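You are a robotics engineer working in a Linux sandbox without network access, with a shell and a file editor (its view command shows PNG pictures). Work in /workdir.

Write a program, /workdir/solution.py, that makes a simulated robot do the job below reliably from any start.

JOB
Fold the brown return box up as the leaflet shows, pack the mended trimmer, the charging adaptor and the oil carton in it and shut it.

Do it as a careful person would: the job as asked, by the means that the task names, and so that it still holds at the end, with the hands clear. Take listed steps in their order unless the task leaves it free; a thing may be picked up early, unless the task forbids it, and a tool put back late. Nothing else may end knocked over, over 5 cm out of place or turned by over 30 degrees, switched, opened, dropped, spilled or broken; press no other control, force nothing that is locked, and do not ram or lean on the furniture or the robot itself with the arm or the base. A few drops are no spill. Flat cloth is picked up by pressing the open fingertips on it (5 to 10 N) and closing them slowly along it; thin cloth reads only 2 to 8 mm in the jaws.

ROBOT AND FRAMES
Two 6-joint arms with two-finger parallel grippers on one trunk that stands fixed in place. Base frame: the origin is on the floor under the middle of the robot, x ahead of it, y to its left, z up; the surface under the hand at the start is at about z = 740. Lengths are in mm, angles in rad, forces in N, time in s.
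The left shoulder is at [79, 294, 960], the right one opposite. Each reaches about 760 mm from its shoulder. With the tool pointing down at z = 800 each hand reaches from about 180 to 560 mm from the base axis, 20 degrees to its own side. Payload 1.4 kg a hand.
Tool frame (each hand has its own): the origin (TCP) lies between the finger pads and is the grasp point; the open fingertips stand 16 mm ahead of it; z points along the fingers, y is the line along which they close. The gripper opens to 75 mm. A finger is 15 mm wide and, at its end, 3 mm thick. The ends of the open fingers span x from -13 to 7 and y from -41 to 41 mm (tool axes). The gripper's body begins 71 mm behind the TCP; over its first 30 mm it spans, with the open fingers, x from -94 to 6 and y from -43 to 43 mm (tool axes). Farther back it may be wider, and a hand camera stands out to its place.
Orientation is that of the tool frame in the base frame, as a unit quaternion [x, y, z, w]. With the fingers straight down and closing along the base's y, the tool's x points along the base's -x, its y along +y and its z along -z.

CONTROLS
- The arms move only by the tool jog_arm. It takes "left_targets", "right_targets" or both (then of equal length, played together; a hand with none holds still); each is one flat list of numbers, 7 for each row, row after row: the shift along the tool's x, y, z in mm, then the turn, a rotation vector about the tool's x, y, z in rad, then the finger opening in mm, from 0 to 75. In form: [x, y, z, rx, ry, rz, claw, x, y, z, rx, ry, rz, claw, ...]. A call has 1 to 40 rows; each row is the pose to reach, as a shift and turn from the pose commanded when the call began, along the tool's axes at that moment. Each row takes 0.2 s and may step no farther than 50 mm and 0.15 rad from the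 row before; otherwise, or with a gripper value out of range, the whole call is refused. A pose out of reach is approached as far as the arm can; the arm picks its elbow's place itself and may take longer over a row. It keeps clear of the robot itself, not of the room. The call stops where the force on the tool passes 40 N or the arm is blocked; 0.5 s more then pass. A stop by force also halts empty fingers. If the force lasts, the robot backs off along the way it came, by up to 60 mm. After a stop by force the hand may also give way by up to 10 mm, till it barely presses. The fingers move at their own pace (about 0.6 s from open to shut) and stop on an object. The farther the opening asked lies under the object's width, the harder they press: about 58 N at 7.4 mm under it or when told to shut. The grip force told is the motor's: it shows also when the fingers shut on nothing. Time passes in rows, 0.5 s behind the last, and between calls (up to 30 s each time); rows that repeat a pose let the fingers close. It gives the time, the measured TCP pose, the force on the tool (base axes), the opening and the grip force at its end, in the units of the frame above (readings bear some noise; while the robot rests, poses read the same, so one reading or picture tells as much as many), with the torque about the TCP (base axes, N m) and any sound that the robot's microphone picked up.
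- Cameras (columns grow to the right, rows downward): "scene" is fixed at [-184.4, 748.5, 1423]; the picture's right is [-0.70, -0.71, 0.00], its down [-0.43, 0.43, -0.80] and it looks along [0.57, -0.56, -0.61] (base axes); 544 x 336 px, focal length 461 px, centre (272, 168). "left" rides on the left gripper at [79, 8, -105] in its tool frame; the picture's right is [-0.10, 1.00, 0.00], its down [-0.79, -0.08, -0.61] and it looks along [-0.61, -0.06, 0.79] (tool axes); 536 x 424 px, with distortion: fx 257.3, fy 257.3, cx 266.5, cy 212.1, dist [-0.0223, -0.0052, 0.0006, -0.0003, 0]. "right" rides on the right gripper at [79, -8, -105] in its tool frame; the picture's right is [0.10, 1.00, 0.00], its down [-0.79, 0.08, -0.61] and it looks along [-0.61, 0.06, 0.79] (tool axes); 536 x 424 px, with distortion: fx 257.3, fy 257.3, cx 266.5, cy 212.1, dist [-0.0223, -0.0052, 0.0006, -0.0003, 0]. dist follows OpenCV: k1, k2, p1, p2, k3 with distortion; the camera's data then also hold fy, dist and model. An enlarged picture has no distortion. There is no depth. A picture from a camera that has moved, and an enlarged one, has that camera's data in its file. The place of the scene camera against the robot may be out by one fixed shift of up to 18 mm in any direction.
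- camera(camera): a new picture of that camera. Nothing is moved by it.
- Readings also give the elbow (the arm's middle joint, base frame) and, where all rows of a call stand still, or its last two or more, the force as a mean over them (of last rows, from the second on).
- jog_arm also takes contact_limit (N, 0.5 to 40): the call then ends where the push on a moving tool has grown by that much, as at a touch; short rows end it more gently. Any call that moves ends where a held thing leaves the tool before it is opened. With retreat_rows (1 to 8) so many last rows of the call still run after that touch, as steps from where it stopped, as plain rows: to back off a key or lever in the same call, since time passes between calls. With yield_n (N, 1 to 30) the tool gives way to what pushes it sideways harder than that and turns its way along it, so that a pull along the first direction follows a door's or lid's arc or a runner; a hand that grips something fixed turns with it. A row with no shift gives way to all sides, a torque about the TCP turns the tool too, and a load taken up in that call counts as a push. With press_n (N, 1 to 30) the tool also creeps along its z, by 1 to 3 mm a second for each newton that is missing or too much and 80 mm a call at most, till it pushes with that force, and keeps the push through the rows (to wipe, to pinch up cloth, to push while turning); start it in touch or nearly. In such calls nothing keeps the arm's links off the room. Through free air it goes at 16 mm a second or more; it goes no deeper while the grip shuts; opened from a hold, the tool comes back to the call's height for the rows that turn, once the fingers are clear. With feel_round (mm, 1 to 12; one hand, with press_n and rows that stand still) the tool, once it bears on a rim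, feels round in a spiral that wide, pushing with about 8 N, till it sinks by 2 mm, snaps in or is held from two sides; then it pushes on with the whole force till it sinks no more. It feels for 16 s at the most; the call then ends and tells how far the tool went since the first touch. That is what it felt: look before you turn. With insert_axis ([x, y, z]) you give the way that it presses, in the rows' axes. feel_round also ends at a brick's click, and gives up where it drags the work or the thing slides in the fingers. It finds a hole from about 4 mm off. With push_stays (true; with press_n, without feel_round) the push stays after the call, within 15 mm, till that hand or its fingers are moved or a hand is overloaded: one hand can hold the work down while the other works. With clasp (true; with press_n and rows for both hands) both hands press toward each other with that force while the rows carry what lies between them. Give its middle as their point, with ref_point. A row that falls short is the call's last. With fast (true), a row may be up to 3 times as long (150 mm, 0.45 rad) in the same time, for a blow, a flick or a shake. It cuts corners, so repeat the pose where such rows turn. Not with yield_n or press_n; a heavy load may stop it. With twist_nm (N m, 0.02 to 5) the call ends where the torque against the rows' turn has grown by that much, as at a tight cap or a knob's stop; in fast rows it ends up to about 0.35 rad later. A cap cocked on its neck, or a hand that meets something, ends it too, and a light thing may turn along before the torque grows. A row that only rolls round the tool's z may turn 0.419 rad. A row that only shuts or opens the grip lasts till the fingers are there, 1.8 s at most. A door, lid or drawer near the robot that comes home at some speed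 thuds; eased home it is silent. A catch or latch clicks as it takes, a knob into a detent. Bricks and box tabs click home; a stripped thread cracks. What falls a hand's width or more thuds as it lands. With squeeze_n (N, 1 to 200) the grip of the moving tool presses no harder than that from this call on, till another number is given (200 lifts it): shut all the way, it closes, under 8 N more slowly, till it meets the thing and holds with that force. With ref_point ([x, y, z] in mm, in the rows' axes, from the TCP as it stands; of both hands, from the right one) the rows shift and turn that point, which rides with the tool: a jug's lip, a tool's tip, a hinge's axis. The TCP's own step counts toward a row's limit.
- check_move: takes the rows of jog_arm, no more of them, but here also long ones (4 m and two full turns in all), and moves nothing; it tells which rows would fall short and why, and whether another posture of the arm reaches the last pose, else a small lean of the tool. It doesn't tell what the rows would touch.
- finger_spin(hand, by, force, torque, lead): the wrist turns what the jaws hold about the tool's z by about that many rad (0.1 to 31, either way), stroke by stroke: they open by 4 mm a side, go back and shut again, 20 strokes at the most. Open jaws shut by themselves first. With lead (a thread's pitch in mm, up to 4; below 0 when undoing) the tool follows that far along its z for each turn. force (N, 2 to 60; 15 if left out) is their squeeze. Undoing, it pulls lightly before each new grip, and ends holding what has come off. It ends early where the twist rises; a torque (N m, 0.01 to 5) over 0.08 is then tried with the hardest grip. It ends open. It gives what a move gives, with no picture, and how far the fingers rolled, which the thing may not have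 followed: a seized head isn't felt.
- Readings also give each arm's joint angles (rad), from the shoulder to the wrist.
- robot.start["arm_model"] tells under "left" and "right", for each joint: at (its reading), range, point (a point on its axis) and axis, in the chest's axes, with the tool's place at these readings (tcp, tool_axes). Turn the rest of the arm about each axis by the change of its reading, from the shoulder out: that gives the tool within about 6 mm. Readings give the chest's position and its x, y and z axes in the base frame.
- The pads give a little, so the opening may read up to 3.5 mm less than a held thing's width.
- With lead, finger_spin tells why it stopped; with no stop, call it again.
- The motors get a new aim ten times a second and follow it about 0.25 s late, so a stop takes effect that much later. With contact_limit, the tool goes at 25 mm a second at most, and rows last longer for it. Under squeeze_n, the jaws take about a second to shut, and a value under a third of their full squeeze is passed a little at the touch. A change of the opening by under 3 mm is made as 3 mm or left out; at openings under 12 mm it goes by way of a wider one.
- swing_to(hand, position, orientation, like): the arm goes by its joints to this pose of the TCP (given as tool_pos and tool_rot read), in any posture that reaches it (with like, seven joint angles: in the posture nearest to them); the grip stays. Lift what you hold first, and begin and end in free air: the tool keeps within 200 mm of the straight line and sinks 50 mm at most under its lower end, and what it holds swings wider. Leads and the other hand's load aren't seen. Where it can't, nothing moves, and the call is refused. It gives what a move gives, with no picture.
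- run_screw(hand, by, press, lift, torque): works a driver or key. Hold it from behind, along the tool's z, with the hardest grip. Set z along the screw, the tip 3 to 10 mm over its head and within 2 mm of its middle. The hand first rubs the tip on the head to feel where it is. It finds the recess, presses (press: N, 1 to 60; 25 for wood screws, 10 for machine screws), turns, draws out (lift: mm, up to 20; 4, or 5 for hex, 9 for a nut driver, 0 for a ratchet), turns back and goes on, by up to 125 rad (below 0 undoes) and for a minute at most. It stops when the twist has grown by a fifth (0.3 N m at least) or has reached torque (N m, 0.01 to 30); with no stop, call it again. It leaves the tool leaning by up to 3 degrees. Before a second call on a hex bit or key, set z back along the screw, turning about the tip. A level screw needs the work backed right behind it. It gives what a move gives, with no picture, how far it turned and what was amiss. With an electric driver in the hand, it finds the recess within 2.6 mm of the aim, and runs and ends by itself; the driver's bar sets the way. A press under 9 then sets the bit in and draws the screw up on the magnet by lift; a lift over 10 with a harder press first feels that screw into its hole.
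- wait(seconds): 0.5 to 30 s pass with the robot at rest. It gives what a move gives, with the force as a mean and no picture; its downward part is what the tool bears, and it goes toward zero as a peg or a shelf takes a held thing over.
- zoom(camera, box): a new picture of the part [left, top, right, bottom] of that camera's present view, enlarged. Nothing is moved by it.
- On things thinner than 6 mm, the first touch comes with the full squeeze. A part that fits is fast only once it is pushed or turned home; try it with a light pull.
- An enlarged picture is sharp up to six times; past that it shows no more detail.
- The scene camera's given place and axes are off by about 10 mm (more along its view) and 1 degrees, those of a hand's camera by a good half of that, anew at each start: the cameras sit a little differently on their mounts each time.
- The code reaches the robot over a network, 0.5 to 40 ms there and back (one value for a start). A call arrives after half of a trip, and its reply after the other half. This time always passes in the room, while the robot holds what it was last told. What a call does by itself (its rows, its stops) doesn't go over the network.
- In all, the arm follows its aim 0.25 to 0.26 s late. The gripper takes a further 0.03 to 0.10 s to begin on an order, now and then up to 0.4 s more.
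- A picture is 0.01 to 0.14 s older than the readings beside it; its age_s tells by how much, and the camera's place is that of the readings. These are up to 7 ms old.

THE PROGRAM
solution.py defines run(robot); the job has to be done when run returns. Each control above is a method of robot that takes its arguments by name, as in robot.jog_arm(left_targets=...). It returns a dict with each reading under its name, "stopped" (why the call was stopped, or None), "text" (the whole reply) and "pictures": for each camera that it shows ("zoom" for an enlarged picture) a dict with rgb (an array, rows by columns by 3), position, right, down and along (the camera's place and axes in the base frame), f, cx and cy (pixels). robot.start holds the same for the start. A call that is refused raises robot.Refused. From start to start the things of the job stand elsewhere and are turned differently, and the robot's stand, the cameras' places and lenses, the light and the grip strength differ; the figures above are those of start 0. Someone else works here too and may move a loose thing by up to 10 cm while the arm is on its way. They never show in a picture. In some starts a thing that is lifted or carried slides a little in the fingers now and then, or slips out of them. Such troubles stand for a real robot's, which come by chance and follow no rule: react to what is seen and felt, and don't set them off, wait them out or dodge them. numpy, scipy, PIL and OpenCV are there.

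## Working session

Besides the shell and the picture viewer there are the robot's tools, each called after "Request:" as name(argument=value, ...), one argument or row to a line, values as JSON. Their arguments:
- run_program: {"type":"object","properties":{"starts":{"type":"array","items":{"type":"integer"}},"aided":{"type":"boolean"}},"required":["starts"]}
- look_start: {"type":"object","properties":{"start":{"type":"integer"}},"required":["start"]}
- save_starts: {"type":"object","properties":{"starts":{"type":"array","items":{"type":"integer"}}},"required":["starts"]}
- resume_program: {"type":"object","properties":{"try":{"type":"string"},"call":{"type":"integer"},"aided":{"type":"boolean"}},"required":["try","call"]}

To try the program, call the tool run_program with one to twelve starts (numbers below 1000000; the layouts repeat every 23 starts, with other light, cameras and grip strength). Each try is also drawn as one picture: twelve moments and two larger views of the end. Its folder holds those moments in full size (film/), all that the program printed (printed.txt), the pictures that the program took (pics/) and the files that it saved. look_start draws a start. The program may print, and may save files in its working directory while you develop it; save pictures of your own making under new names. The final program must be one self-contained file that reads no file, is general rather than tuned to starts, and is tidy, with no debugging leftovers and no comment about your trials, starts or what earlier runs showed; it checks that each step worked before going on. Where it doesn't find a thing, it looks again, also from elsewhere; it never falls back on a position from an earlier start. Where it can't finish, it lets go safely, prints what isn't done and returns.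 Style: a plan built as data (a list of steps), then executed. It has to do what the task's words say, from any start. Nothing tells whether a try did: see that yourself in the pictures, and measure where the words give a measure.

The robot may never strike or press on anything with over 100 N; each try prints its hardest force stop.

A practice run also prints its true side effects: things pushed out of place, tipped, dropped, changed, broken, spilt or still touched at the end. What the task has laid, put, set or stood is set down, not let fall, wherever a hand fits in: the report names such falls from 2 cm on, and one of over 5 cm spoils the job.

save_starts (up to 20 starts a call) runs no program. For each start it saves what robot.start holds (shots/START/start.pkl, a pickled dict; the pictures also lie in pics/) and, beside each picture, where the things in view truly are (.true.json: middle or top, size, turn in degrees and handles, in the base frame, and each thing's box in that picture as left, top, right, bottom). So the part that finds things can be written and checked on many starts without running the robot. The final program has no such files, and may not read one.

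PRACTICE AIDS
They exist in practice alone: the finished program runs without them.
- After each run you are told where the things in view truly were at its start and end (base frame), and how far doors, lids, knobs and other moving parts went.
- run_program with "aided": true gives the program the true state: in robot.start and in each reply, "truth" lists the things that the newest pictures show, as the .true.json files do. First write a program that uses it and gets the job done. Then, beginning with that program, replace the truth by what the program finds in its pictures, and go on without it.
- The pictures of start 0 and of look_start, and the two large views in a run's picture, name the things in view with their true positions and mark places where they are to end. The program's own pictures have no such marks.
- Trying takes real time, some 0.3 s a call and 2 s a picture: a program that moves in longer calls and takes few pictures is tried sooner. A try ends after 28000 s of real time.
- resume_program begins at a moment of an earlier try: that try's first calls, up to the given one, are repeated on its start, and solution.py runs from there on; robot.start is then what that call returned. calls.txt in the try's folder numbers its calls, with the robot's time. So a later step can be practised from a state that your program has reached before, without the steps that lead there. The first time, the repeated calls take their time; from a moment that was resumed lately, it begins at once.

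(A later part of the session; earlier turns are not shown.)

View /workdir/tmp/i.png

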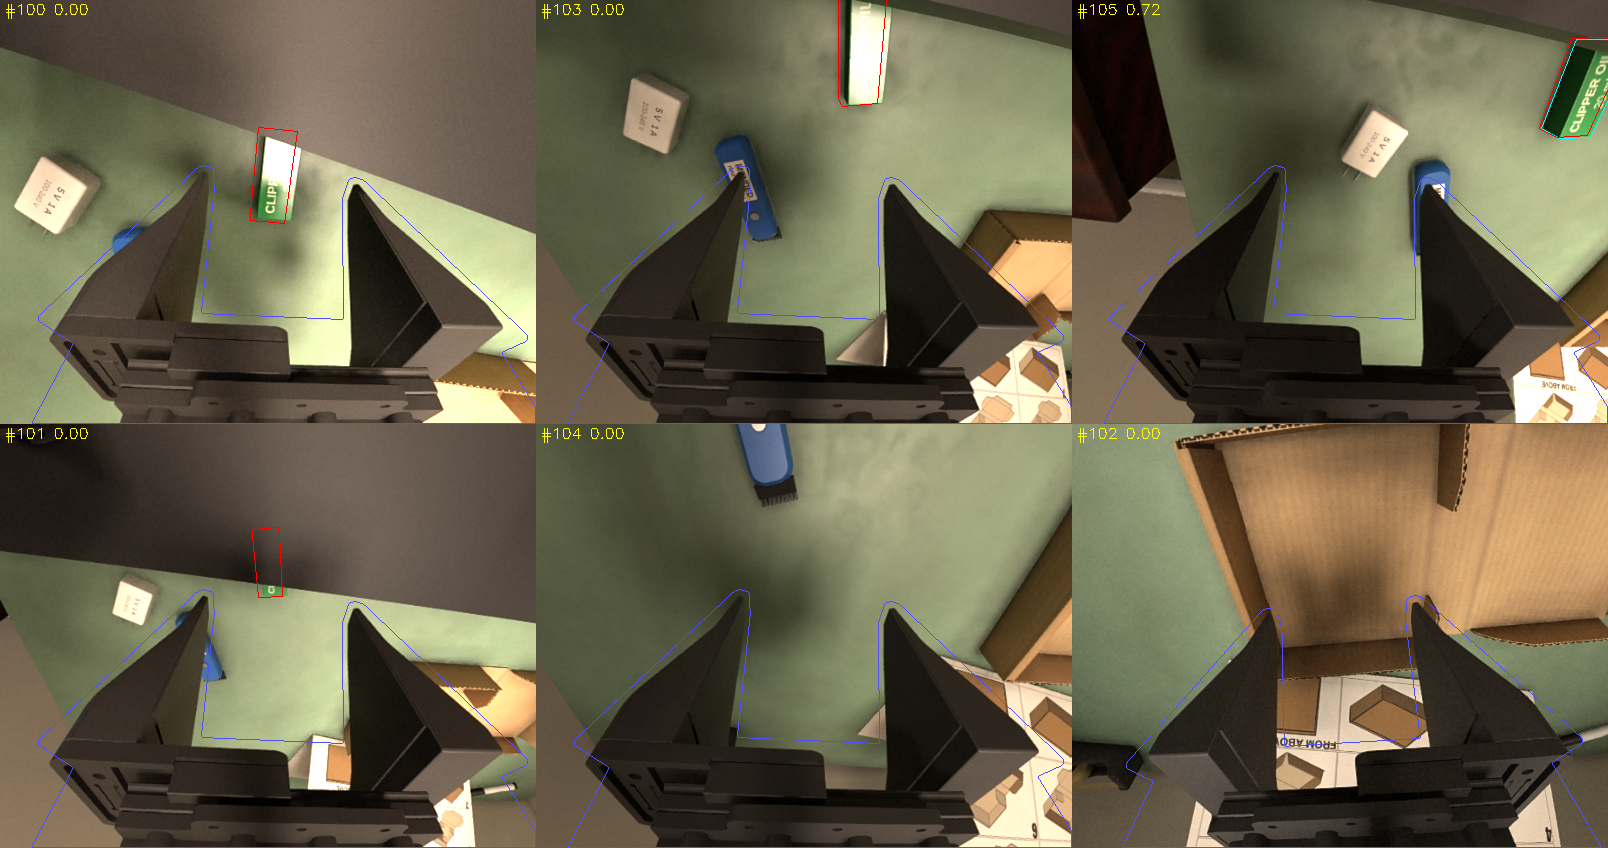

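```bash
cd /workdir; ls; wc -l src/*; cat b.sh; cat lg.sh; cat dv/debug.py
```

```text
__pycache__
b.sh
bak
dev
dry.py
dv
dv.py
fmap.py
lg.sh
p.sh
pics
r.sh
runs
shots
solution.py
src
start0
t1.py
t10.py
t11.py
t2.py
t3.py
t4.py
t5.py
t6.py
t7.py
t8.py
t9.py
ti.py
tl.py
tmp
tools.py
ts.py
tt.py
v.sh
vt.py
  166 src/a_geo.py
  245 src/b_see.py
  214 src/c_cell.py
   41 src/d_survey.py
  179 src/e_move.py
  244 src/f_fold.py
   90 src/g_lid.py
   30 src/h_run.py
 1209 total
#!/bin/bash
# b.sh 'python settings' : dev build
cd /workdir; (echo 'def SECTION(s): pass'; cat src/*.py dv/debug.py; echo "$1"; [ -n "$2" ] && cat $2) > solution.py; python3 -m py_compile solution.py
#!/bin/bash
# notable lines
for d in "$@"; do echo "== $d"; grep -E "MARK|STOP|Trouble|BAD|FAILED|BOXERR|slid|aside|GAVE|Error|File|WATCH|!" runs/${d/_/_start}/log.txt | sed -E 's/Trouble while trying to [^:]*:/TROUBLE/; s/^MARK ([0-9]+) ([0-9]+)\.[0-9].*/M\1@\2/; s/\.( |\])/\1/g; s/ +/ /g' | cut -c1-130 | tr '\n' ';' | fold -w 4000; echo; done
import pickle,threading,os,_thread,sys,time,traceback
_LOG=open('log.txt','w',buffering=1); _print=print; _REC=open('looks.pkl','wb')
def print(*a,**k): _print(*a,file=_LOG,**k)
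np.set_printoptions(precision=0,suppress=True,linewidth=200)
def watchdog(sec):
    def bark(): print('WATCHDOG'); _thread.interrupt_main()
    for t in (threading.Timer(sec,bark),threading.Timer(sec+20,lambda:os._exit(1))): t.daemon=True; t.start()
SHORT={'left side':'near','right side':'far','left front ear':'near front ear','right front ear':'far front ear','left back ear':'near back ear','right back ear':'far back ear',
       'front wall':'front','wall top':'top','inner wall':'inner','back wall':'back','lid':'lid','lid flap':'flap','left lid wing':'near wing','right lid wing':'far wing'}
TN={'trimmer':'mended trimmer','adaptor':'charging adaptor','oil carton':'oil carton'}
def abbr(k): return ''.join(w[0] for w in k.split()) if ' ' in k else k
def caller(*skip):
    f=sys._getframe(2)
    while f.f_code.co_name in ('play','move','go','look','locate','overlook','measure','<lambda>','view','spot')+skip: f=f.f_back
    return f.f_code.co_name
HELP=True; TRACE=(); FIRST=0; LAST=99; LIMIT=3000
class Tap:
    def __init__(s,robot,cell): s.r,s.c,s.start,s.Refused=robot,cell,robot.start,robot.Refused; s.pics=0
    def __getattr__(s,k): return getattr(s.r,k)
    def camera(s,**k):
        r=s.r.camera(**k); s.pics+=1; s.c.truth(r); return r
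class Dev(Cell):
    def __init__(s,robot): s.T={}; s.seen={}; s.told={}; s.known={}; Cell.__init__(s,Tap(robot,s))
    def state(s): return {**{k:v for k,v in s.__dict__.items() if k not in('robot','views','tracker','reply')},'tracker':s.tracker.__dict__,'reply':{k:v for k,v in s.reply.items() if k not in('pictures','truth','text','arm_model')}}
    def truth(s,r):
        s.seen={}
        if 'truth' not in r: return
        t=r['truth']; t=t['things'] if isinstance(t,dict) else t; T={x['name'].replace('brown return box','').strip():x for x in t}; s.T.update(T); s.now=T
        s.seen={SHORT.get(k,k):x['now'] for k,x in T.items() if 'now' in x}; s.known.update(s.seen)
    def changed(s,least=2.5):
        new={k:a for k,a in s.seen.items() if abs(a-s.told.get(k,0))>least}; s.told.update(new); return ' '.join(f'{abbr(k)}={a:.0f}' for k,a in new.items())
    def peek(s,note='',cam='scene'): s.robot.camera(camera=cam); print('   peek',note,s.changed(1.5))
    def sight(s,*a,**k):
        r=Cell.sight(s,*a,**k); s.fits.append('%d/%.2f'%(r[1].good,r[1].share)); return r
    def look(s,hand,folds=None,far=False,held=False):
        before=copy.deepcopy(s.state()); s.fits=[]; ok=Cell.look(s,hand,folds,far,held); who=caller(); out=''
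        pickle.dump(dict(state=before,hand=hand,folds=folds,far=far,held=held,pic=s.robot.pics,seen=s.seen,known=dict(s.known),box=s.T.get(''),who=who),_REC); _REC.flush()
        if not ok: out+=' FAILED'
        elif s.seen:
            b=s.T['']; e=place_of(s.box())-[*b['centre'][:2],b['yaw']]; e[2]=(e[2]+90)%180-90
            if np.hypot(*e[:2])>12 or abs(e[2])>3: out+=' BOXERR %s'%e
        for n in (folds or ()) if ok else ():
            out+=' %s %.0f'%(abbr(n),s.angles[n])
            if n in s.seen:
                e=s.angles[n]-s.seen[n]; s.told[n]=s.seen[n]; out+='(%.0f)'%s.seen[n] if abs(e)>1.5 else ''
                if abs(e)>5:
                    out+='BAD'
                    if HELP: s.angles[n]=s.seen[n]
        off=' '.join('%s!%.0f/%.0f'%(abbr(n),s.angles[n],a) for n,a in s.seen.items() if abs(a-s.angles[n])>7 and abs(a-s.told.get(n,0))>2.5); s.changed()
        if out or off or len(s.fits)>2: print('  #%d %s %s%s %s'%(s.robot.pics,who,hand[0],out,off),*(s.fits if len(s.fits)>2 or not ok else ()))
        return ok
    def spot(s,view,camera,name):
        T,q=Cell.spot(s,view,camera,name); who=caller()
        if who not in('survey','<genexpr>'):
            pickle.dump(dict(state=s.state(),item=name,camera=camera,pic=s.robot.pics,true=s.T.get(TN[name]),who=who),_REC); _REC.flush(); t=s.T.get(TN[name]); e=''
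            if t and T is not None: e=place_of(inv(on_table(*t['centre'][:2],t['yaw']))@T); e[2]=(e[2]+90)%180-90
            print('  #%d %s spot %.2f'%(s.robot.pics,who,q),e,'' if not t else 'z%.0f'%(t['centre'][2]-TABLE))
        return T,q
    def play(s,goals,**k):
        who=caller('follow','settle'); n=len(next(iter(goals.values())))
        if n>8 and who=='fold_ear': s.ears+=1
        if HELP and n>8 and (who=='lift_lid' and 'rest' in k and k['rest']>5 or who=='fold_ear' and s.ears>1):
            (h,g),=goals.items(); out=[]
            for i in range(0,n,4):
                ok=Cell.play(s,{h:g[i:i+4]},**{**k,'rest':k.get('rest',0) if i+4>=n else 0}); s.robot.camera(camera='scene' if who=='lift_lid' else h)
                out.append('%s|%s z%.0f'%((s.box()[:3,:3].T@(g[min(i+3,n-1)][0]-s.reading(h))[:3,3]),s.changed(1.5),s.T['']['centre'][2]-741))
                if not ok: break
            print('    >',who,*out); return ok
        ok=Cell.play(s,goals,**k); bad=[l[:90] for l in s.reply['text'].split('\n') if 'heard' in l or 'reach' in l or 'short' in l]
        if not ok or bad: print('  STOP' if not ok else '  NOTE',caller(),'t%.0f'%s.reply['time'],(s.reply['stopped'] or '')[:75],*bad)
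        who=caller('follow','settle')
        if who in TRACE:
            h=next(iter(goals)); s.robot.camera(camera=h); print('    >',who,h[0],xf(inv(s.box())@s.true(h),TIP),'F',s.box()[:3,:3].T@s.reply[h+'_contact_force'],'w%.0f'%s.width(h),s.changed(1.5))
        return ok
    def mark(s,name):
        s.ears=0; s.wait(.5); pickle.dump(s.state(),open(f'state_{name}.pkl','wb')); return s.reply['time']
_slide,_arrange,_aside,_take=slide,arrange,set_aside,take
_draw=draw
def draw(c,grips,goal):
    a=place_of(c.box()); _draw(c,grips,goal); c.robot.camera(camera='scene'); b=c.T.get('',{'centre':[0,0],'yaw':0}); print('   drew',len(grips),a,place_of(goal),'est',place_of(c.box()),'true',np.r_[b['centre'][:2],b['yaw']])
def slide(c,goal): a=place_of(c.box()); _slide(c,goal); print('  slid',a,'>',place_of(goal),place_of(c.box()))
def set_aside(c,n): print('  aside',n); _aside(c,n)
def take(c,n,ch): r=_take(c,n,ch); print('  take',r,'w%.1f'%c.width(ch.work.hand)); return r
def brief(g): return ','.join('%.0f'%x if np.ndim(x)==0 else '(%s)'%brief(x) for x in g if np.ndim(x)<2) if g is not None else '-'
def arrange(c,*a,**k):
    r=_arrange(c,*a,**k); print('  plan',place_of(c.box()),*['%s[%s|%s]%.0f'%(x.work.hand[0],brief(x.work.grip),brief(x.helper.grip),x.spare) for x in r]); return r
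def run(robot):
    watchdog(LIMIT); c=Dev(robot); t0=time.time()
    global FIRST
    if 'STATES' in globals():
        FIRST,state=STATES[min(STATES,key=lambda t:abs(t-robot.start['time']))]
        if isinstance(state,dict): c.angles.update(state); stand_clear(c); survey(c)
        else: d=pickle.loads(state); c.tracker.__dict__.update(d.pop('tracker')); d.pop('reply'); c.__dict__.update(d)
    if 'setup' in globals(): setup(c)
    try:
        for i,step in enumerate(PLAN):
            if i<FIRST or i>LAST: continue
            print('MARK %d %.1f %s [%.0fs]'%(i,c.mark(i),step.words,time.time()-t0))
            if not perform(c,step): print('GAVE UP'); break
            if i==0: print('  edge',c.table_edge,'foot',c.leaflet[[0,-16],:2].ravel(),*[(n[0],place_of(T)) for n,T in c.items.items()],list(c.mounts))
        print('MARK %d %.1f end [%.0fs]'%(min(LAST+1,len(PLAN)),c.mark(min(LAST+1,len(PLAN))),time.time()-t0)); stand_clear(c)
    except Exception: print(traceback.format_exc()[-900:])
```

```bash
cd /workdir; cat src/a_geo.py src/b_see.py
```

```text
"""Folds the return box up, packs the three things in it and shuts it.

Lengths are in mm, forces in N and angles in degrees unless a name says otherwise. The box frame has its origin on the
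table under the middle of the base panel, u (x) towards the far side wall and v (y) towards the lid. A fold angle is 0
when the panel lies flat and 90 when it stands square.
"""
import copy
import re
from collections import namedtuple
from itertools import product
import cv2
import numpy as np
from scipy.spatial.distance import cdist
from scipy.spatial.transform import Rotation
SECTION('Geometry')
EU,EV,UP=np.eye(3)
DOWN=np.diag([-1.,1,-1])
TABLE=740.
CARD=2.6
def sin(degrees): return np.sin(np.radians(degrees))
def cos(degrees): return np.cos(np.radians(degrees))
def unit(v):
    v=np.asarray(v,float); return v/np.linalg.norm(v,axis=-1,keepdims=True)
def capped(v,most): return v*most/max(most,np.linalg.norm(v))
def turn(vector):
    """The rotation matrix of a rotation vector in degrees."""
    return cv2.Rodrigues(np.radians(np.asarray(vector,float)))[0]
def rx(degrees): return turn(EU*degrees)
def ry(degrees): return turn(EV*degrees)
def rz(degrees): return turn(UP*degrees)
def pose(position,R=np.eye(3)):
    T=np.eye(4); T[:3,:3]=R; T[:3,3]=position; return T
def inv(T): return pose(-T[:3,:3].T@T[:3,3],T[:3,:3].T)
def xf(T,points): return np.asarray(points,float)@T[:3,:3].T+T[:3,3]
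def twist(T):
    """A pose as a shift and a rotation vector."""
    return np.r_[T[:3,3],Rotation.from_matrix(T[:3,:3]).as_rotvec(degrees=True)]
def untwist(x): return pose(x[:3],turn(x[3:6]))
def shifted(T,d): return pose(T[:3,3]+d,T[:3,:3])
def between(A,B,t): return A@untwist(twist(inv(A)@B)*t)
def about(point,R): return pose(point-R@point,R)
def on_table(x,y,yaw): return pose([x,y,TABLE],rz(yaw))
def place_of(T):
    """The x, y and yaw of a pose."""
    return np.array([T[0,3],T[1,3],np.degrees(np.arctan2(T[1,0]-T[0,1],T[0,0]+T[1,1]))])
def frame(z,y):
    z=unit(z); y=unit(y-z*(z@y)); return np.c_[np.cross(y,z),y,z]
def lattice(*axes): return np.array(list(product(*axes)),float)
def inside(polygon,points):
    a,b,q=polygon[None],np.roll(polygon,-1,0)[None],points[:,None]; crosses=(a[...,1]>q[...,1])!=(b[...,1]>q[...,1])
    x=a[...,0]+(q[...,1]-a[...,1])*(b[...,0]-a[...,0])/np.where(crosses,b[...,1]-a[...,1],1)
    return (crosses&(q[...,0]<x)).sum(1)%2==1
class Trouble(Exception):
    """A step did not go as it should."""
SECTION('The blank and the things to pack')
Panel=namedtuple('Panel','parent pivot axis outline')
def make_panels():
    def mirrored(*half): return np.array([*half,*[(-u,v) for u,v in half[::-1]]],float)
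    panels={'base':Panel(None,None,None,mirrored((101.5,-86.7),(101.5,86.7))),
        'front':Panel('base',-86.7*EV,-EU,mirrored((102.1,-137.7),(102.1,-86.7))),
        'top':Panel('front',-137.7*EV,-EU,mirrored((99.1,-144.4),(99.1,-137.7))),
        'inner':Panel('top',-144.4*EV,-EU,mirrored((39.8,-193.2),(40.8,-196.1),(70.7,-196.1),(71.7,-193.2),(96.4,-193.2),(99.1,-144.4))),
        'back':Panel('base',86.7*EV,EU,mirrored((101.5,86.7),(101.5,137.6))),
        'lid':Panel('back',137.6*EV,EU,mirrored((98.2,137.6),(98.2,301))),
        'flap':Panel('lid',301*EV,EU,mirrored((92.2,301),(80.4,343.3)))}
    wall=[(101.5,-83.2),(153,-83.2),(153,83.2),(101.5,83.2)]
    front_ear=[(105.6,-142.9),(141.2,-142.9),(151.1,-122.7),(151.1,-83.2),(105.6,-83.2)]
    back_ear=[(105.6,83.2),(151.1,83.2),(151.1,121.4),(141.2,141.6),(105.6,141.6)]
    wing=[(98.2,144),(110.6,149.1),(121,159),(131.3,174.5),(140,191.8),(140,277.5),(98.2,294.2)]
    for side,sign in (('near',-1),('far',1)):
        for name,parent,pivot,axis,outline in ((side,'base',sign*101.5*EU,-sign*EV,wall),(side+' front ear',side,-83.2*EV,-EU,front_ear),(side+' back ear',side,83.2*EV,EU,back_ear),(side+' wing','lid',sign*97.5*EU,-sign*EV,wing)):
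            panels[name]=Panel(parent,pivot,axis,(np.array(outline)*[sign,1])[::sign])
    return panels
PANELS=make_panels()
NAMES=list(PANELS)
SLOTS=[np.array([(a,-82.5),(a,-77),(b,-77),(b,-82.5)]) for a,b in ((38,74.1),(-74.1,-38))]
def family(name):
    """A panel and all that hang on it."""
    return [name]+[n for child,panel in PANELS.items() if panel.parent==name for n in family(child)]
def panel_poses(angles):
    poses={'base':pose(UP*CARD/2)}
    for name in NAMES[1:]:
        panel=PANELS[name]; poses[name]=poses[panel.parent]@about(panel.pivot,turn(panel.axis*angles.get(name,0.)))
    return poses
def panel_grid(outline,pitch=11.):
    points=lattice(*[np.linspace(a,b,int((b-a)/pitch)+2) for a,b in zip(outline.min(0)+.5,outline.max(0)-.5)],[0])
    return points[inside(outline,points[:,:2])]
GRID={name:panel_grid(panel.outline) for name,panel in PANELS.items()}
def card_points(angles,skip=(),above=8.):
    points=np.concatenate([np.zeros((0,3))]+[xf(T,GRID[name]) for name,T in panel_poses(angles).items() if name not in skip]); return points[points[:,2]>above]
Item=namedtuple('Item','size chamfer pins slot')
ITEMS={'trimmer':Item((127,33,24),7,0,-2),'adaptor':Item((50,38,25),1,18,-60),'oil carton':Item((72,28,24),0,0,54)}
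def item_corners(name,T):
    half=np.divide(ITEMS[name].size,2); signs=lattice(*[(-1,1)]*3)
    return xf(T,np.concatenate([signs*(half-ITEMS[name].chamfer*(1-axis)) for axis in np.eye(3)])+UP*half[2])
def item_points(name,T):
    length,width,height=ITEMS[name].size
    return xf(T,lattice(*[np.linspace(-d/2,d/2,int(d/12)+2) for d in (length+2*ITEMS[name].pins,width)],(0,height)))
SECTION('The arms')
HANDS=('left','right')
OTHER={'left':'right','right':'left'}
SHOULDER={'left':np.array([60.,300,960]),'right':np.array([60.,-300,960])}
JOINT_MIN=np.array([-147.8,-88,2,-88,2,-118])
JOINT_MAX=np.array([147.8,118,175,88,178,118])
JOINT_SIGN=np.array([1,1,1,1,-1,1])
STIFFNESS=np.array([80.,80,80,10,10,10])
UPPER_ARM,FOREARM=264.,252.3
DECK=np.array([163.,434,888])
Posture=namedtuple('Posture','joints reach points axes')
def cross(a,b): return np.array([a[1]*b[2]-a[2]*b[1],a[2]*b[0]-a[0]*b[2],a[0]*b[1]-a[1]*b[0]])
def posture(hand,T):
    """The joint angles for the tool at T, the reach to spare, and a point on and the direction of each joint's axis."""
    R=T[:3,:3]; z=R[:,2]; base=SHOULDER[hand]; wrist=T[:3,3]+R@[-44,0,-166.3]-base
    yaw=np.arctan2(wrist[1],wrist[0]); out=np.array([np.cos(yaw),np.sin(yaw),0]); across=np.array([-out[1],out[0],0])
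    link=unit(z-across*(z@across)); knuckle=wrist-74*link; r,height=knuckle@out-20,knuckle[2]; span=np.hypot(r,height)
    upper=np.arctan2(height,r)+np.arccos(np.clip((UPPER_ARM**2+span**2-FOREARM**2)/(2*UPPER_ARM*span),-1,1))
    elbow=UPPER_ARM*np.array([np.cos(upper),np.sin(upper)]); fore=np.arctan2(height-elbow[1],r-elbow[0])-.2402
    pitch=(np.arctan2(link[2],link@out)+1.5*np.pi)%(2*np.pi)-1.5*np.pi; fifth=cross(across,link)
    joints=[yaw,np.pi/2-upper,upper-fore,fore-pitch,np.pi/2+np.arcsin(np.clip(z@across,-1,1)),np.arctan2(cross(fifth,R[:,0])@z,fifth@R[:,0])]
    points=base+np.array([0*UP,20*out,out*(20+elbow[0])+UP*elbow[1],knuckle,wrist,wrist])
    return Posture(np.degrees(joints),UPPER_ARM+FOREARM-span,points,np.array([UP,across,across,across,fifth,z]))
def joint_room(joints): return np.minimum(joints-JOINT_MIN,JOINT_MAX-joints)[[0,1,3,4,5]].min()
def bend(hand,T,by):
    """The tool's pose when the joints are turned by these angles."""
    arm=posture(hand,T)
    for point,axis,angle in list(zip(arm.points,arm.axes,by))[::-1]: T=about(point,turn(axis*angle))@T
    return T
def lever(hand,T,at):
    arm=posture(hand,T); return np.cross(arm.axes,xf(T,at)-arm.points)
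def loaded(hand,T,force,at):
    """The command under which the soft arm stands at T and pushes with this force at a point of the tool."""
    return bend(hand,T,np.degrees(lever(hand,T,at)@force/1000/STIFFNESS))
def compliance(hand,T,at):
    """How far a point of the tool gives, in mm for each N."""
    J=lever(hand,T,at); return (J.T/STIFFNESS)@J/1000
LINKS=[('finger a',(0,2,12),(-8,10,-50),3),('finger b',(0,2,12),(-8,10,-50),3),('finger a',(-2,28,-55),(-99,19,-52),3),('finger b',(-2,28,-55),(-99,19,-52),3),
    ('tool',(-98,59,-74),(5,62,-74),3),('tool',(-98,-59,-74),(5,-62,-74),3),('tool',(-46,0,-100),(-43,0,-186),30),('tool',(99,0,-129),(-20,0,-118),4),
    ('wrist',(-4,0,-14),(74,0,4),30),('wrist',(-18,-7,-39),(70,0,-25),31),('forearm',(-4,-4,9),(-2,6,10),44),('forearm',(-25,0,0),(-35,7,-240),31),('upper arm',(5,0,0),(0,0,-264),47)]
def capsules(arm,T,width):
    """The arm as capsules: rows of start, end and radius."""
    _,shoulder,elbow,knuckle,wrist,_=arm.points; across=arm.axes[1]; mirror=T*[1,-1,1,1]
    frames={'tool':T,'finger a':shifted(T,T[:3,1]*width/2),'finger b':shifted(mirror,mirror[:3,1]*width/2),'wrist':pose(wrist,np.c_[-arm.axes[4],across,unit(wrist-knuckle)])}
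    for name,start,end in (('forearm',elbow,knuckle),('upper arm',shoulder,elbow)):
        along=unit(end-start); frames[name]=pose(end,np.array([cross(across,along),across,along]).T)
    return np.array([(*xf(frames[name],(a,b)).ravel(),radius) for name,a,b,radius in LINKS])
def hand_bulk(T,width):
    """Capsules that fill out the gripper's body, its camera and the backs of its fingers."""
    rows=np.array([(-80,y,-86,-8,y,-86,15) for y in (36,-36,0)]+[(82,-10,-118,82,10,-118,22)]+[(-4,k*(width/2+2),12,-55,k*(width/2+8),-46,3) for k in (1,-1)])
    return np.c_[xf(T,rows[:,:3]),xf(T,rows[:,3:6]),rows[:,6]]
def arm_gap(a,b):
    """The least distance between two sets of capsules."""
    a,b=a[...,:,None,:],b[...,None,:,:]; d,e,r=a[...,3:6]-a[...,:3],b[...,3:6]-b[...,:3],a[...,:3]-b[...,:3]
    dd,ee,de,dr,er=[(p*q).sum(-1) for p,q in ((d,d),(e,e),(d,e),(d,r),(e,r))]
    s=np.clip((de*er-dr*ee)/(dd*ee-de*de+1e-6),0,1); t=np.clip((de*s+er)/ee,0,1); s=np.clip((de*t-dr)/dd,0,1)
    return (np.linalg.norm(r+d*s[...,None]-e*t[...,None],axis=-1)-a[...,6]-b[...,6]).min()
def point_gap(caps,points):
    if not len(points): return 99.
    start,d=caps[:,:3],caps[:,3:6]-caps[:,:3]; dd=(d*d).sum(1); along=points@d.T-(start*d).sum(1); t=np.clip(along/dd,0,1)
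    square=(points*points).sum(1)[:,None]-2*points@start.T+(start*start).sum(1)-2*t*along+t*t*dd
    return (np.sqrt(np.maximum(square.min(0),0))-caps[:,6]).min()
def trunk_gap(caps):
    """The least distance of the hand and wrist from the robot's deck and shoulders."""
    caps=caps[:-2]; t=np.linspace(0,1,6)[:,None,None]; x,y,z=np.moveaxis(caps[:,:3]*(1-t)+caps[:,3:6]*t,-1,0)
    d=np.stack([x-DECK[0],np.abs(y)-DECK[1],np.maximum(z-DECK[2],780-z)]); deck=np.linalg.norm(np.maximum(d,0),axis=0)+np.minimum(d.max(0),0)
    shoulder=np.sqrt((x-60)**2+(np.abs(y)-300)**2+np.maximum(z-980,0)**2)-61
    return (np.minimum(deck,shoulder)-caps[:,6]).min()
SECTION('Seeing')
def camera_axes(right,down,along):
    u,_,v=np.linalg.svd(np.c_[right,down,along]); return u@v
MOUNT={hand:pose([79,8*s,-105],camera_axes((-.097*s,.9953,0),(-.787,-.0767*s,-.6121),(-.6093,-.0594*s,.7908))) for hand,s in zip(HANDS,(1,-1))}
class View:
    """A hand camera's picture, its colours balanced on the table top. The mask marks what the robot hides."""
    def __init__(self,picture,cast=None):
        rgb=np.asarray(picture['rgb'],np.float32); self.size=np.array(rgb.shape[1::-1]); self.mask=np.zeros(rgb.shape[:2],np.uint8)
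        self.focal=np.array([picture['f'],picture.get('fy',picture['f'])]); self.centre=np.array([picture['cx'],picture['cy']])-.5; self.dist=picture.get('dist',np.zeros(5))
        self.cast=self.find_cast(rgb,cast); balanced=rgb/np.exp(np.float32([self.cast[0],0,self.cast[1]]))
        self.light=rgb.mean(-1); self.brown=balanced@np.float32([1,-.3,-.7]); soft=cv2.GaussianBlur(balanced,(0,0),1.)+3
        self.red,self.blue=np.log(soft[...,0]/soft[...,1]),np.log(soft[...,2]/soft[...,1]); self.lit=np.clip((soft[...,1]-14)/22,0,1)
        self.card=np.clip((soft@np.float32([1,-.3,-.7])/soft[...,1]-.22)/.12,-1,1)*self.lit; self.table=(np.hypot(self.red,self.blue)<.11)&(self.lit>.5)
    @staticmethod
    def find_cast(rgb,known):
        """The table's colour: the peak of the chroma histogram that has the card's peak beside it."""
        pixels=cv2.GaussianBlur(rgb,(0,0),1.5)[::2,::2]; pixels=pixels[(pixels.mean(-1)>35)&(pixels.max(-1)<250)]+1
        bins=np.arange(-.4,.7,.01),np.arange(-.7,.2,.01); counts=np.histogram2d(*np.log(pixels[:,::2]/pixels[:,1:2]).T,bins=bins)[0]
        counts=np.sqrt(cv2.GaussianBlur(counts,(0,0),2)); score=counts+np.roll(counts,(-33,12),(0,1))
        centre,radius=((-.08,-.25),.16) if known is None else (known,.05); casts=lattice(bins[0][:-1]+.005,bins[1][:-1]+.005)
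        return casts[np.where(np.linalg.norm(casts-centre,axis=1)>radius,-1,score.ravel()).argmax()]
    def project(self,points):
        """Pixels of points in the camera's frame."""
        x,y=np.moveaxis(points[...,:2]/np.maximum(points[...,2:],1e-3),-1,0); k1,k2,p1,p2,k3=self.dist; r2=np.minimum(x*x+y*y,3); k=1+r2*(k1+r2*(k2+r2*k3))
        return np.clip(np.stack([x*k+2*p1*x*y+p2*(r2+2*x*x),y*k+p1*(r2+2*y*y)+2*p2*x*y],-1)*self.focal+self.centre,-4000,4000)
    def onto(self,camera,pixels,height):
        """Where the sight lines through these pixels meet a level plane."""
        q=(pixels-self.centre)/self.focal; one=np.ones((len(q),1))
        for _ in range(4): q=q-(self.project(np.c_[q,one])-pixels)/self.focal
        rays=np.c_[q,one]@camera[:3,:3].T; return camera[:3,3]+rays*((height-camera[2,3])/np.minimum(rays[:,2:],-1e-3))
    def shows(self,pixels,margin=3): return ((pixels>margin)&(pixels<self.size-1-margin)).all(-1)&(self.at(self.mask,pixels)==0)
    def at(self,image,pixels):
        q=np.clip(np.round(pixels),0,self.size-1).astype(int); return image[q[...,1],q[...,0]]
    def fill(self,hulls,grow=0):
        """The pixels covered by the convex hulls of these point sets in the camera's frame."""
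        image=np.zeros_like(self.mask)
        for points in hulls:
            points=points[points[:,2]>5]
            if len(points)>2: cv2.fillConvexPoly(image,cv2.convexHull((self.project(points)*8).astype(np.int32)),1,shift=3)
        return cv2.dilate(image,cv2.getStructuringElement(cv2.MORPH_ELLIPSE,(2*grow+1,2*grow+1))) if grow else image
    def find_edges(self,image,pixels,normals,radius,either=False,along=1.2):
        """How far along each normal the image drops (or, with either, steps), and how strongly."""
        tangents=normals[:,::-1]*[-1,1]; line=normals[:,None]*np.arange(-radius-4,radius+4.1,.5)[:,None]; profile=0
        for k in range(-2,3):
            q=((pixels+tangents*k*along)[:,None]+line).astype(np.float32)
            profile=profile+cv2.remap(image,q[...,0],q[...,1],cv2.INTER_LINEAR,borderMode=cv2.BORDER_REPLICATE)/5
        k=np.arange(-8,9)*.5; kernel=-k*np.exp(-k*k/2.42); kernel/=kernel[kernel>0].sum()
        step=cv2.filter2D(profile,-1,kernel[None].astype(np.float32))[:,8:-8]; size=np.abs(step)
        strength=np.where(np.reshape(either,(-1,1)),size,step)/(cv2.dilate(np.abs(profile),np.ones((1,13),np.uint8))[:,8:-8]+4)
        d=np.arange(-radius,radius+.1,.5); rows=np.arange(len(pixels)); i=(strength*np.exp(-(d/radius)**2/2.42)).argmax(1); found=(i>0)&(i<len(d)-1); i=np.clip(i,1,len(d)-2)
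< truncated lines 217-238 >
...(x)),points))-found)*n).sum(1)
    x=zero=np.zeros(6); p,n=outline(x); shifts=np.arange(-45,46); log=np.log(cv2.GaussianBlur(view.light,(0,0),1.)+8); q=np.round(p).astype(int)[:,:,None,None]
    slope=sum(cv2.Sobel(log,-1,1-k,k)[q[:,1]+shifts[:,None],q[:,0]+shifts]/8*n[:,k,None,None] for k in (0,1))
    a,b=[np.clip(slope[side==s],-.08,.08).mean(0).astype(np.float32) for s in (-1,1)]
    i=np.unravel_index((a+cv2.dilate(b,np.ones((13,31),np.uint8))).argmax(),a.shape)
    j=np.unravel_index((b-9*((np.abs(shifts-shifts[i[0]])[:,None]>6)|(np.abs(shifts-shifts[i[1]])>15))).argmax(),b.shape)
    found=p+np.where(side[:,None]<0,shifts[[i[1],i[0]]],shifts[[j[1],j[0]]]); prior=np.diag([6,6,6,.4,.4,.8])**2; x,r,_=solve(residuals,x,zero,prior,4.*side**2,100)
    for radius in (3,2,1.5):
        p,n=outline(x); off,strength=view.find_edges(cv2.GaussianBlur(view.light,(0,0),.6),p,-n,radius); found=p-n*off[:,None]
        x,r,_=solve(residuals,x,zero,prior,(strength>0)*6.,radius/2)
    good=(strength>0)&(np.abs(r)<.8); return mount@untwist(x),min(good[side==s].mean() for s in (-1,1))
def make_edges(pitch=5.):
    """Samples along all outlines: panel, point, outward normal, and the panel that folds there (0 at a cut edge)."""
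    rows=[]
    for index,outline in [(i,PANELS[n].outline) for i,n in enumerate(NAMES)]+[(0,slot) for slot in SLOTS]:
        for a,b in zip(outline,np.roll(outline,-1,0)):
            length=np.linalg.norm(b-a); along=(b-a)/length; normal=along[::-1]*[1,-1]; count=round((length-2)/pitch)
            for point in a+along*(1+(length-2)*(np.arange(count)[:,None]+.5)/max(count,1)):
                beside=[i for i,n in enumerate(NAMES) if i!=index and inside(PANELS[n].outline,(point+normal*.6)[None])[0]]
                rows.append((index,*point,0,*normal,0,max(index,*beside) if beside else 0))
    rows=np.array(rows); return rows[:,0].astype(int),rows[:,1:4],rows[:,4:7],rows[:,7].astype(int)
EDGE_PANEL,EDGE_POINT,EDGE_NORMAL,EDGE_FOLD=make_edges()
def card_in_line(poses,eye,points,own,beyond=False):
    """Which sight lines from the eye meet another panel before their points (or, with beyond, at or past them)."""
    met=np.zeros(len(points),bool)
    for i,(name,T) in enumerate(poses.items()):
        e,p=xf(inv(T),eye),xf(inv(T),points); drop=e[2]-p[:,2]; s=e[2]/np.where(np.abs(drop)<1e-6,1e-6,drop); past=(s-1)*np.linalg.norm(p-e,axis=1)
        crossing=(past>-4 if beyond else (past<-1.5)&(s>0))&(own!=i)&~met
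        if crossing.any(): met[crossing]=inside(PANELS[name].outline,(e+(p[crossing]-e)*s[crossing,None])[:,:2])
    return met
class Edges:
    """The edges of the named panels that the box does not hide from an eye, in the box frame."""
    def __init__(self,angles,eye,names=NAMES):
        poses=panel_poses(angles); fold=np.array([angles.get(n,0.) for n in NAMES])[EDGE_FOLD]
        index=np.flatnonzero(np.isin(EDGE_PANEL,[NAMES.index(n) for n in names])&((EDGE_FOLD==0)|(fold>25)&(fold<135))); own,fold=EDGE_PANEL[index],fold[index]
        T=np.array(list(poses.values()))[own]; normals=np.einsum('nij,nj->ni',T[:,:3,:3],EDGE_NORMAL[index])
        sight=unit(eye-self.placed(T,EDGE_POINT[index])); face=np.sign((sight*T[:,:3,2]).sum(1))
        cut_seen=((sight*normals).sum(1)>.25)&(fold==0); cut_lit=cut_seen&(normals[:,2]>.55)
        local=EDGE_POINT[index]+np.outer(np.where(cut_lit,-face,face),UP*CARD/2)-EDGE_NORMAL[index]*((face>0)*np.tan(np.radians(fold/2))*CARD/2)[:,None]
        points=self.placed(T,local); inward=np.where(cut_lit[:,None],T[:,:3,2]*face[:,None],-normals)
        seen=~(card_in_line(poses,eye,points,own)|card_in_line(poses,eye,points+inward*2.5,own))
        self.own,self.local,self.points,self.inward=own[seen],local[seen],points[seen],inward[seen]; self.along=np.cross(T[:,:3,2],normals)[seen]
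        self.outward=unit(np.cross(self.along,sight[seen])); facing=(self.outward*self.inward).sum(1); self.outward*=-np.sign(facing)[:,None]; self.grazing=np.abs(facing)<.12
        self.on_card=card_in_line(poses,eye,self.points+self.outward*2.5,self.own,beyond=True); self.either=self.on_card&~(cut_seen&~cut_lit)[seen]
    @staticmethod
    def placed(T,local): return np.einsum('nij,nj->ni',T[:,:3,:3],local)+T[:,:3,3]
    def moved(self,angles,rows): return self.placed(np.array(list(panel_poses(angles).values()))[self.own[rows]],self.local[rows])
    def match(self,view,camera,radius):
        """The samples in view, their normals in the picture, where the picture has them, and how much each counts."""
        T=inv(camera); p=view.project(xf(T,self.points)); t=view.project(xf(T,self.points+self.along))-p; length=np.linalg.norm(t,axis=1)+1e-9
        n=t[:,::-1]*[1,-1]/length[:,None]; n*=np.sign(((view.project(xf(T,self.points+self.outward))-p)*n).sum(1))[:,None]
        shown=view.shows(p,4)&(view.at(view.mask,p+n*.6*radius)==0)&(view.at(view.mask,p-n*.6*radius)==0)
        rows=np.flatnonzero(shown&(xf(T,self.points)[:,2]>25)&(length>.1)&~self.grazing); p,n=p[rows],n[rows]
        off,strength=view.find_edges(view.brown,p,n,radius,self.either[rows],2.) if len(rows) else np.zeros((2,0))
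        return rows,n,p+n*off[:,None],np.minimum(strength/.35,1),np.minimum(length[rows]*1.25,1)
def search_box(view,camera,angles,names,span,step,yaws,pull=0.):
    """The shift and turn of the box in its own frame at which its outline best parts card from table."""
    edges=Edges(angles,camera[:3,3],names); rim=~edges.on_card; points,out=edges.points[rim][::2],edges.outward[rim][::2]*(2+step*.6)
    core=card_points(angles,set(NAMES)-set(names),0)[::9]; weights=np.r_[np.ones(len(points)),-np.ones(len(points)),np.full(len(core),.5)]
    points=np.r_[points-out,points+out,core]; shifts=lattice(*[np.arange(-span,span+1,step)]*2,[0]); T=inv(camera); best=(-np.inf,None)
    for yaw in yaws:
        seen=xf(T,points@rz(yaw).T)+(shifts@T[:3,:3].T)[:,None]; p=view.project(seen)
        score=(view.at(view.card,p)*(view.shows(p)&(seen[...,2]>25)))@weights-pull*(np.linalg.norm(shifts,axis=1)+3*abs(yaw))
        if score.max()>best[0]: best=(score.max(),pose(shifts[score.argmax()],rz(yaw)))
    return best[1]
Sighting=namedtuple('Sighting','step covariance angles good share')
def fit_box(view,camera,prior,angles,radii,names=NAMES,free=()):
    """Fits the edges to the picture: a step of the camera in the box frame, and the free fold angles."""
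    x=mean=np.r_[np.zeros(6),[angles.get(n,0.) for n in free]]; spread=np.eye(len(x))*9.; spread[:6,:6]=prior
    def folds(x): return {**angles,**dict(zip(free,x[6:]))}
    def residuals(x): return ((view.project(xf(inv(camera@untwist(x)),edges.moved(folds(x),rows) if free else edges.points[rows]))-found)*normals).sum(1)
    for radius in radii:
        now=camera@untwist(x); edges=Edges(folds(x),now[:3,3],names); rows,normals,found,strength,size=edges.match(view,now,radius)
        if len(rows)<8: return Sighting(np.zeros(6),prior,angles,0,0.)
        rim=~edges.on_card[rows]; x,r,covariance=solve(residuals,x,mean,spread,strength*size*np.where(rim,1,.3)/(radius/4+.5)**2,radius/2)
    good=(strength>0)&(np.abs(r)<1.4); weight=np.where(rim,1,.25)
    return Sighting(x[:6],covariance[:6,:6],folds(x),int(good.sum()),good@weight/weight.sum())
def scan_fold(view,camera,angles,name,low,high):
    """The fold angle in this range at which a panel's edges and outline best agree with the picture."""
    moving=family(name); T=inv(camera); trials=np.arange(low,high+.1,2.); scores=[]
    def cover(angles,names):
        poses=panel_poses(angles); return view.fill([xf(T@poses[n],EDGE_POINT[EDGE_PANEL==NAMES.index(n)]) for n in names])
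    evidence=view.card*(view.mask==0)*(cover(angles,set(NAMES)-set(moving))==0)
    for angle in trials:
        trial={**angles,name:angle}; edges=Edges(trial,camera[:3,3],moving); rows,_,found,strength,size=edges.match(view,camera,2.5)
        off=np.linalg.norm(found-view.project(xf(T,edges.points[rows])),axis=1); scores.append((np.minimum(strength*1.4,1)*np.exp(-off**2/8)-.25)@size+(evidence*cover(trial,moving)).sum()/80)
    return float(trials[np.argmax(scores)])
def item_pixels(view,name):
    """The pixels of a thing's own colour, and all that may belong to it."""
    light=cv2.GaussianBlur(view.light,(0,0),1.); table=view.table&(view.mask==0)
    ground=(cv2.blur(light*table,(91,91))+1e-3*np.median(light))/(cv2.blur(table.astype(np.float32),(91,91))+1e-3)
    grey=(view.red>.07)&(view.red<.34)&(view.blue>-.02)&(view.blue<.45); white=grey&(view.blue<.3)&(light>.75*ground); blue=view.blue>.45; green=(view.red<-.3)&~blue
    patches=cv2.connectedComponents((green|(light>1.5*ground)&(view.card<0)).astype(np.uint8))[1]; green=np.bincount(patches[green],minlength=patches.max()+1)[patches]>40
    own,rest={'trimmer':(blue,grey|(light<.45*ground)),'adaptor':(white&(light>1.1*ground),white),'oil carton':(green,view.red<-.14)}[name]
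    return own&(view.mask==0),own|rest
def find_item(view,camera,name,allowed):
    """A thing's pose on the table from its outline, and how well the outline fits."""
    own,whole=item_pixels(view,name); length,width,height=ITEMS[name].size; T=inv(camera); best=(None,0.)
    count,labels,stats,_=cv2.connectedComponentsWithStats(cv2.morphologyEx(own.astype(np.uint8),cv2.MORPH_CLOSE,np.ones((7,7),np.uint8)))
    evidence=np.where(whole,1.,-1.).astype(np.float32)*(view.mask==0)
    def cover(place): return view.fill([xf(T,item_corners(name,on_table(*place)))])
    for label in np.argsort(-stats[1:,4])[:7]+1:
        blob=np.argwhere(labels==label)[:,::-1]; points=view.onto(camera,blob.astype(float),TABLE+.7*height)
        centre,(a,b),yaw=cv2.minAreaRect(points[:,:2].astype(np.float32))
        if not (.45*length<max(a,b)<length+45 and .5*width<min(a,b)<width+40 and allowed(np.array(centre))): continue
        hull=np.zeros_like(view.mask); cv2.fillConvexPoly(hull,cv2.convexHull(blob),1); votes=np.maximum(evidence,2.*hull-1); fits=[]
        for start in (yaw,yaw+90) if name=='adaptor' else (yaw+90*(b>a),):
            place=np.array([*centre,start]); score=(votes*cover(place)).sum()
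            for size in (8,8,4,4,2,2,1):
                for move in np.r_[np.eye(3),-np.eye(3)]*size:
                    trial=place+rz(place[2])@move; value=(votes*cover(trial)).sum()
                    if value>score: place,score=trial,value
            fits.append((score,*place))
        score,*place=max(fits); covered=cover(place); ring=cv2.dilate(covered,np.ones((11,11),np.uint8))-cv2.dilate(covered,np.ones((3,3),np.uint8))
        corners=view.project(xf(T,item_corners(name,on_table(*place)))); area=max(cv2.contourArea(cv2.convexHull(corners.astype(np.float32))),covered.sum())
        quality=score/area-(ring*(own|(view.blue>.45)&(view.mask==0))).sum()/max(ring.sum(),1)*1.5
        if quality>best[1]: best=(on_table(*place),quality)
    return best
TABLE_X,TABLE_Y=np.arange(100,900,5.),np.arange(-600,700,5.)
def from_above(view,camera,*images):
    """Which cells of the table's plane are in view, and the images at these cells."""
    seen=xf(inv(camera),np.stack(np.meshgrid(TABLE_X,TABLE_Y,TABLE,indexing='ij'),-1)[:,:,0]); p=view.project(seen); shown=view.shows(p)&(seen[...,2]>50)
    return shown,*[view.at(image,p) for image in images]
def find_leaflet(view,camera):
    """The ends of the leaflet's foot: the straight line at which the table gives way to white. None if it is not seen."""
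    shown,red,blue,light,table=from_above(view,camera,view.red,view.blue,view.light,view.table)
    white=shown&(red>.06)&(red<.34)&(blue>-.04)&(light>1.25*np.roll(light,3,0)); foot=white&np.roll(shown&table,3,0)&(TABLE_X>450)[:,None]
    columns=np.flatnonzero(foot.any(0)); points=np.c_[TABLE_X[foot.argmax(0)[columns]],TABLE_Y[columns]]; best=points[:0]
    for slope in np.arange(-.5,.5,.01):
        level=points@[1,-slope]; near=np.abs(level[:,None]-level)<5
        if len(points) and near.sum(1).max()>len(best): best=points[near[near.sum(1).argmax()]]
    if len(best)<25: return None
    line=np.polyfit(best[:,1],best[:,0],1); low,high=np.percentile(best[:,1],(2,98)); ends=np.array([min(low-8,high-410),max(high+8,low+410)])
    return np.c_[np.polyval(line,ends)-3,ends]
class Tracker:
    """A Kalman filter over the box's place and each arm's error: joint offsets, a shift, and a rest that fades as it moves."""
    REST=np.array([1.5,1.5,1.2,.5,.5,.35])
    ARM=np.r_[.7,1,1,3,2,3,6,6,5,REST]
    FIRST={'left':3,'right':18}
    ANCHOR={'left':pose([380,100,790],DOWN),'right':pose([380,-100,790],DOWN)}
    def __init__(self):
        self.x=np.zeros(33); self.P=np.diag(np.r_[30,30,5,self.ARM,self.ARM]**2); self.last={}
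    def box(self): return on_table(*self.x[:3])
    def set_box(self,T,mm,degrees):
        self.x[:3]=place_of(T); self.P[:3]=0; self.P[:,:3]=0; self.loosen(mm,degrees)
    def loosen(self,mm,degrees): self.P[:3,:3]+=np.diag([mm,mm,degrees])**2
    def joint_error(self,hand): return self.x[self.FIRST[hand]:][:6]*JOINT_SIGN
    def true(self,hand,T,x=None):
        """Where the tool truly is when it reads T."""
        error=(self.x if x is None else x)[self.FIRST[hand]:]; anchor=self.ANCHOR[hand]; T=bend(hand,T,error[:6]); drift=(bend(hand,anchor,error[:6])-anchor)[:3,3]
        return pose(T[:3,3]-drift+error[6:9]+error[9:12],turn(error[12:15])@T[:3,:3])
    def reading(self,hand,wanted):
        """What the tool reads when it truly is at the wanted pose."""
        T=wanted
        for _ in range(3):
            true=self.true(hand,T); T=pose(T[:3,3]+wanted[:3,3]-true[:3,3],wanted[:3,:3]@true[:3,:3].T@T[:3,:3])
        return T
    def fade(self,hand,T):
        if hand in self.last:
            d=twist(inv(self.last[hand])@T); kept=np.exp(-np.linalg.norm([*d[:3]/250,*d[3:]/70,.08])); rest=slice(self.FIRST[hand]+9,self.FIRST[hand]+15)
            self.x[rest]*=kept; self.P[rest]*=kept; self.P[:,rest]*=kept; self.P[rest,rest]+=np.diag(self.REST**2*(1-kept**2))
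        self.last[hand]=T
    def predict(self,hand,T,mount):
        """The camera's pose in the box frame, its Jacobian and its covariance."""
        def camera(x): return inv(on_table(*x[:3]))@self.true(hand,T,x)@mount
        now=camera(self.x); J=np.zeros((6,33))
        for i in (0,1,2,*range(self.FIRST[hand],self.FIRST[hand]+15)): J[:,i]=twist(inv(now)@camera(self.x+np.eye(33)[i]*.05))/.05
        return now,J,J@self.P@J.T
    def update(self,J,prior,sighting):
        """Takes a sighting in. One that is far off the prediction means that the box has moved."""
        weight=np.linalg.inv(sighting.covariance); information=weight-np.linalg.inv(prior)
        if sighting.step@np.linalg.solve(prior,sighting.step)>10: self.loosen(20,6)
        gain=self.P@J.T@np.linalg.inv(np.eye(6)+information@J@self.P@J.T); self.x=self.x+gain@weight@sighting.step
        P=self.P-gain@information@J@self.P; self.P=(P+P.T)/2
```

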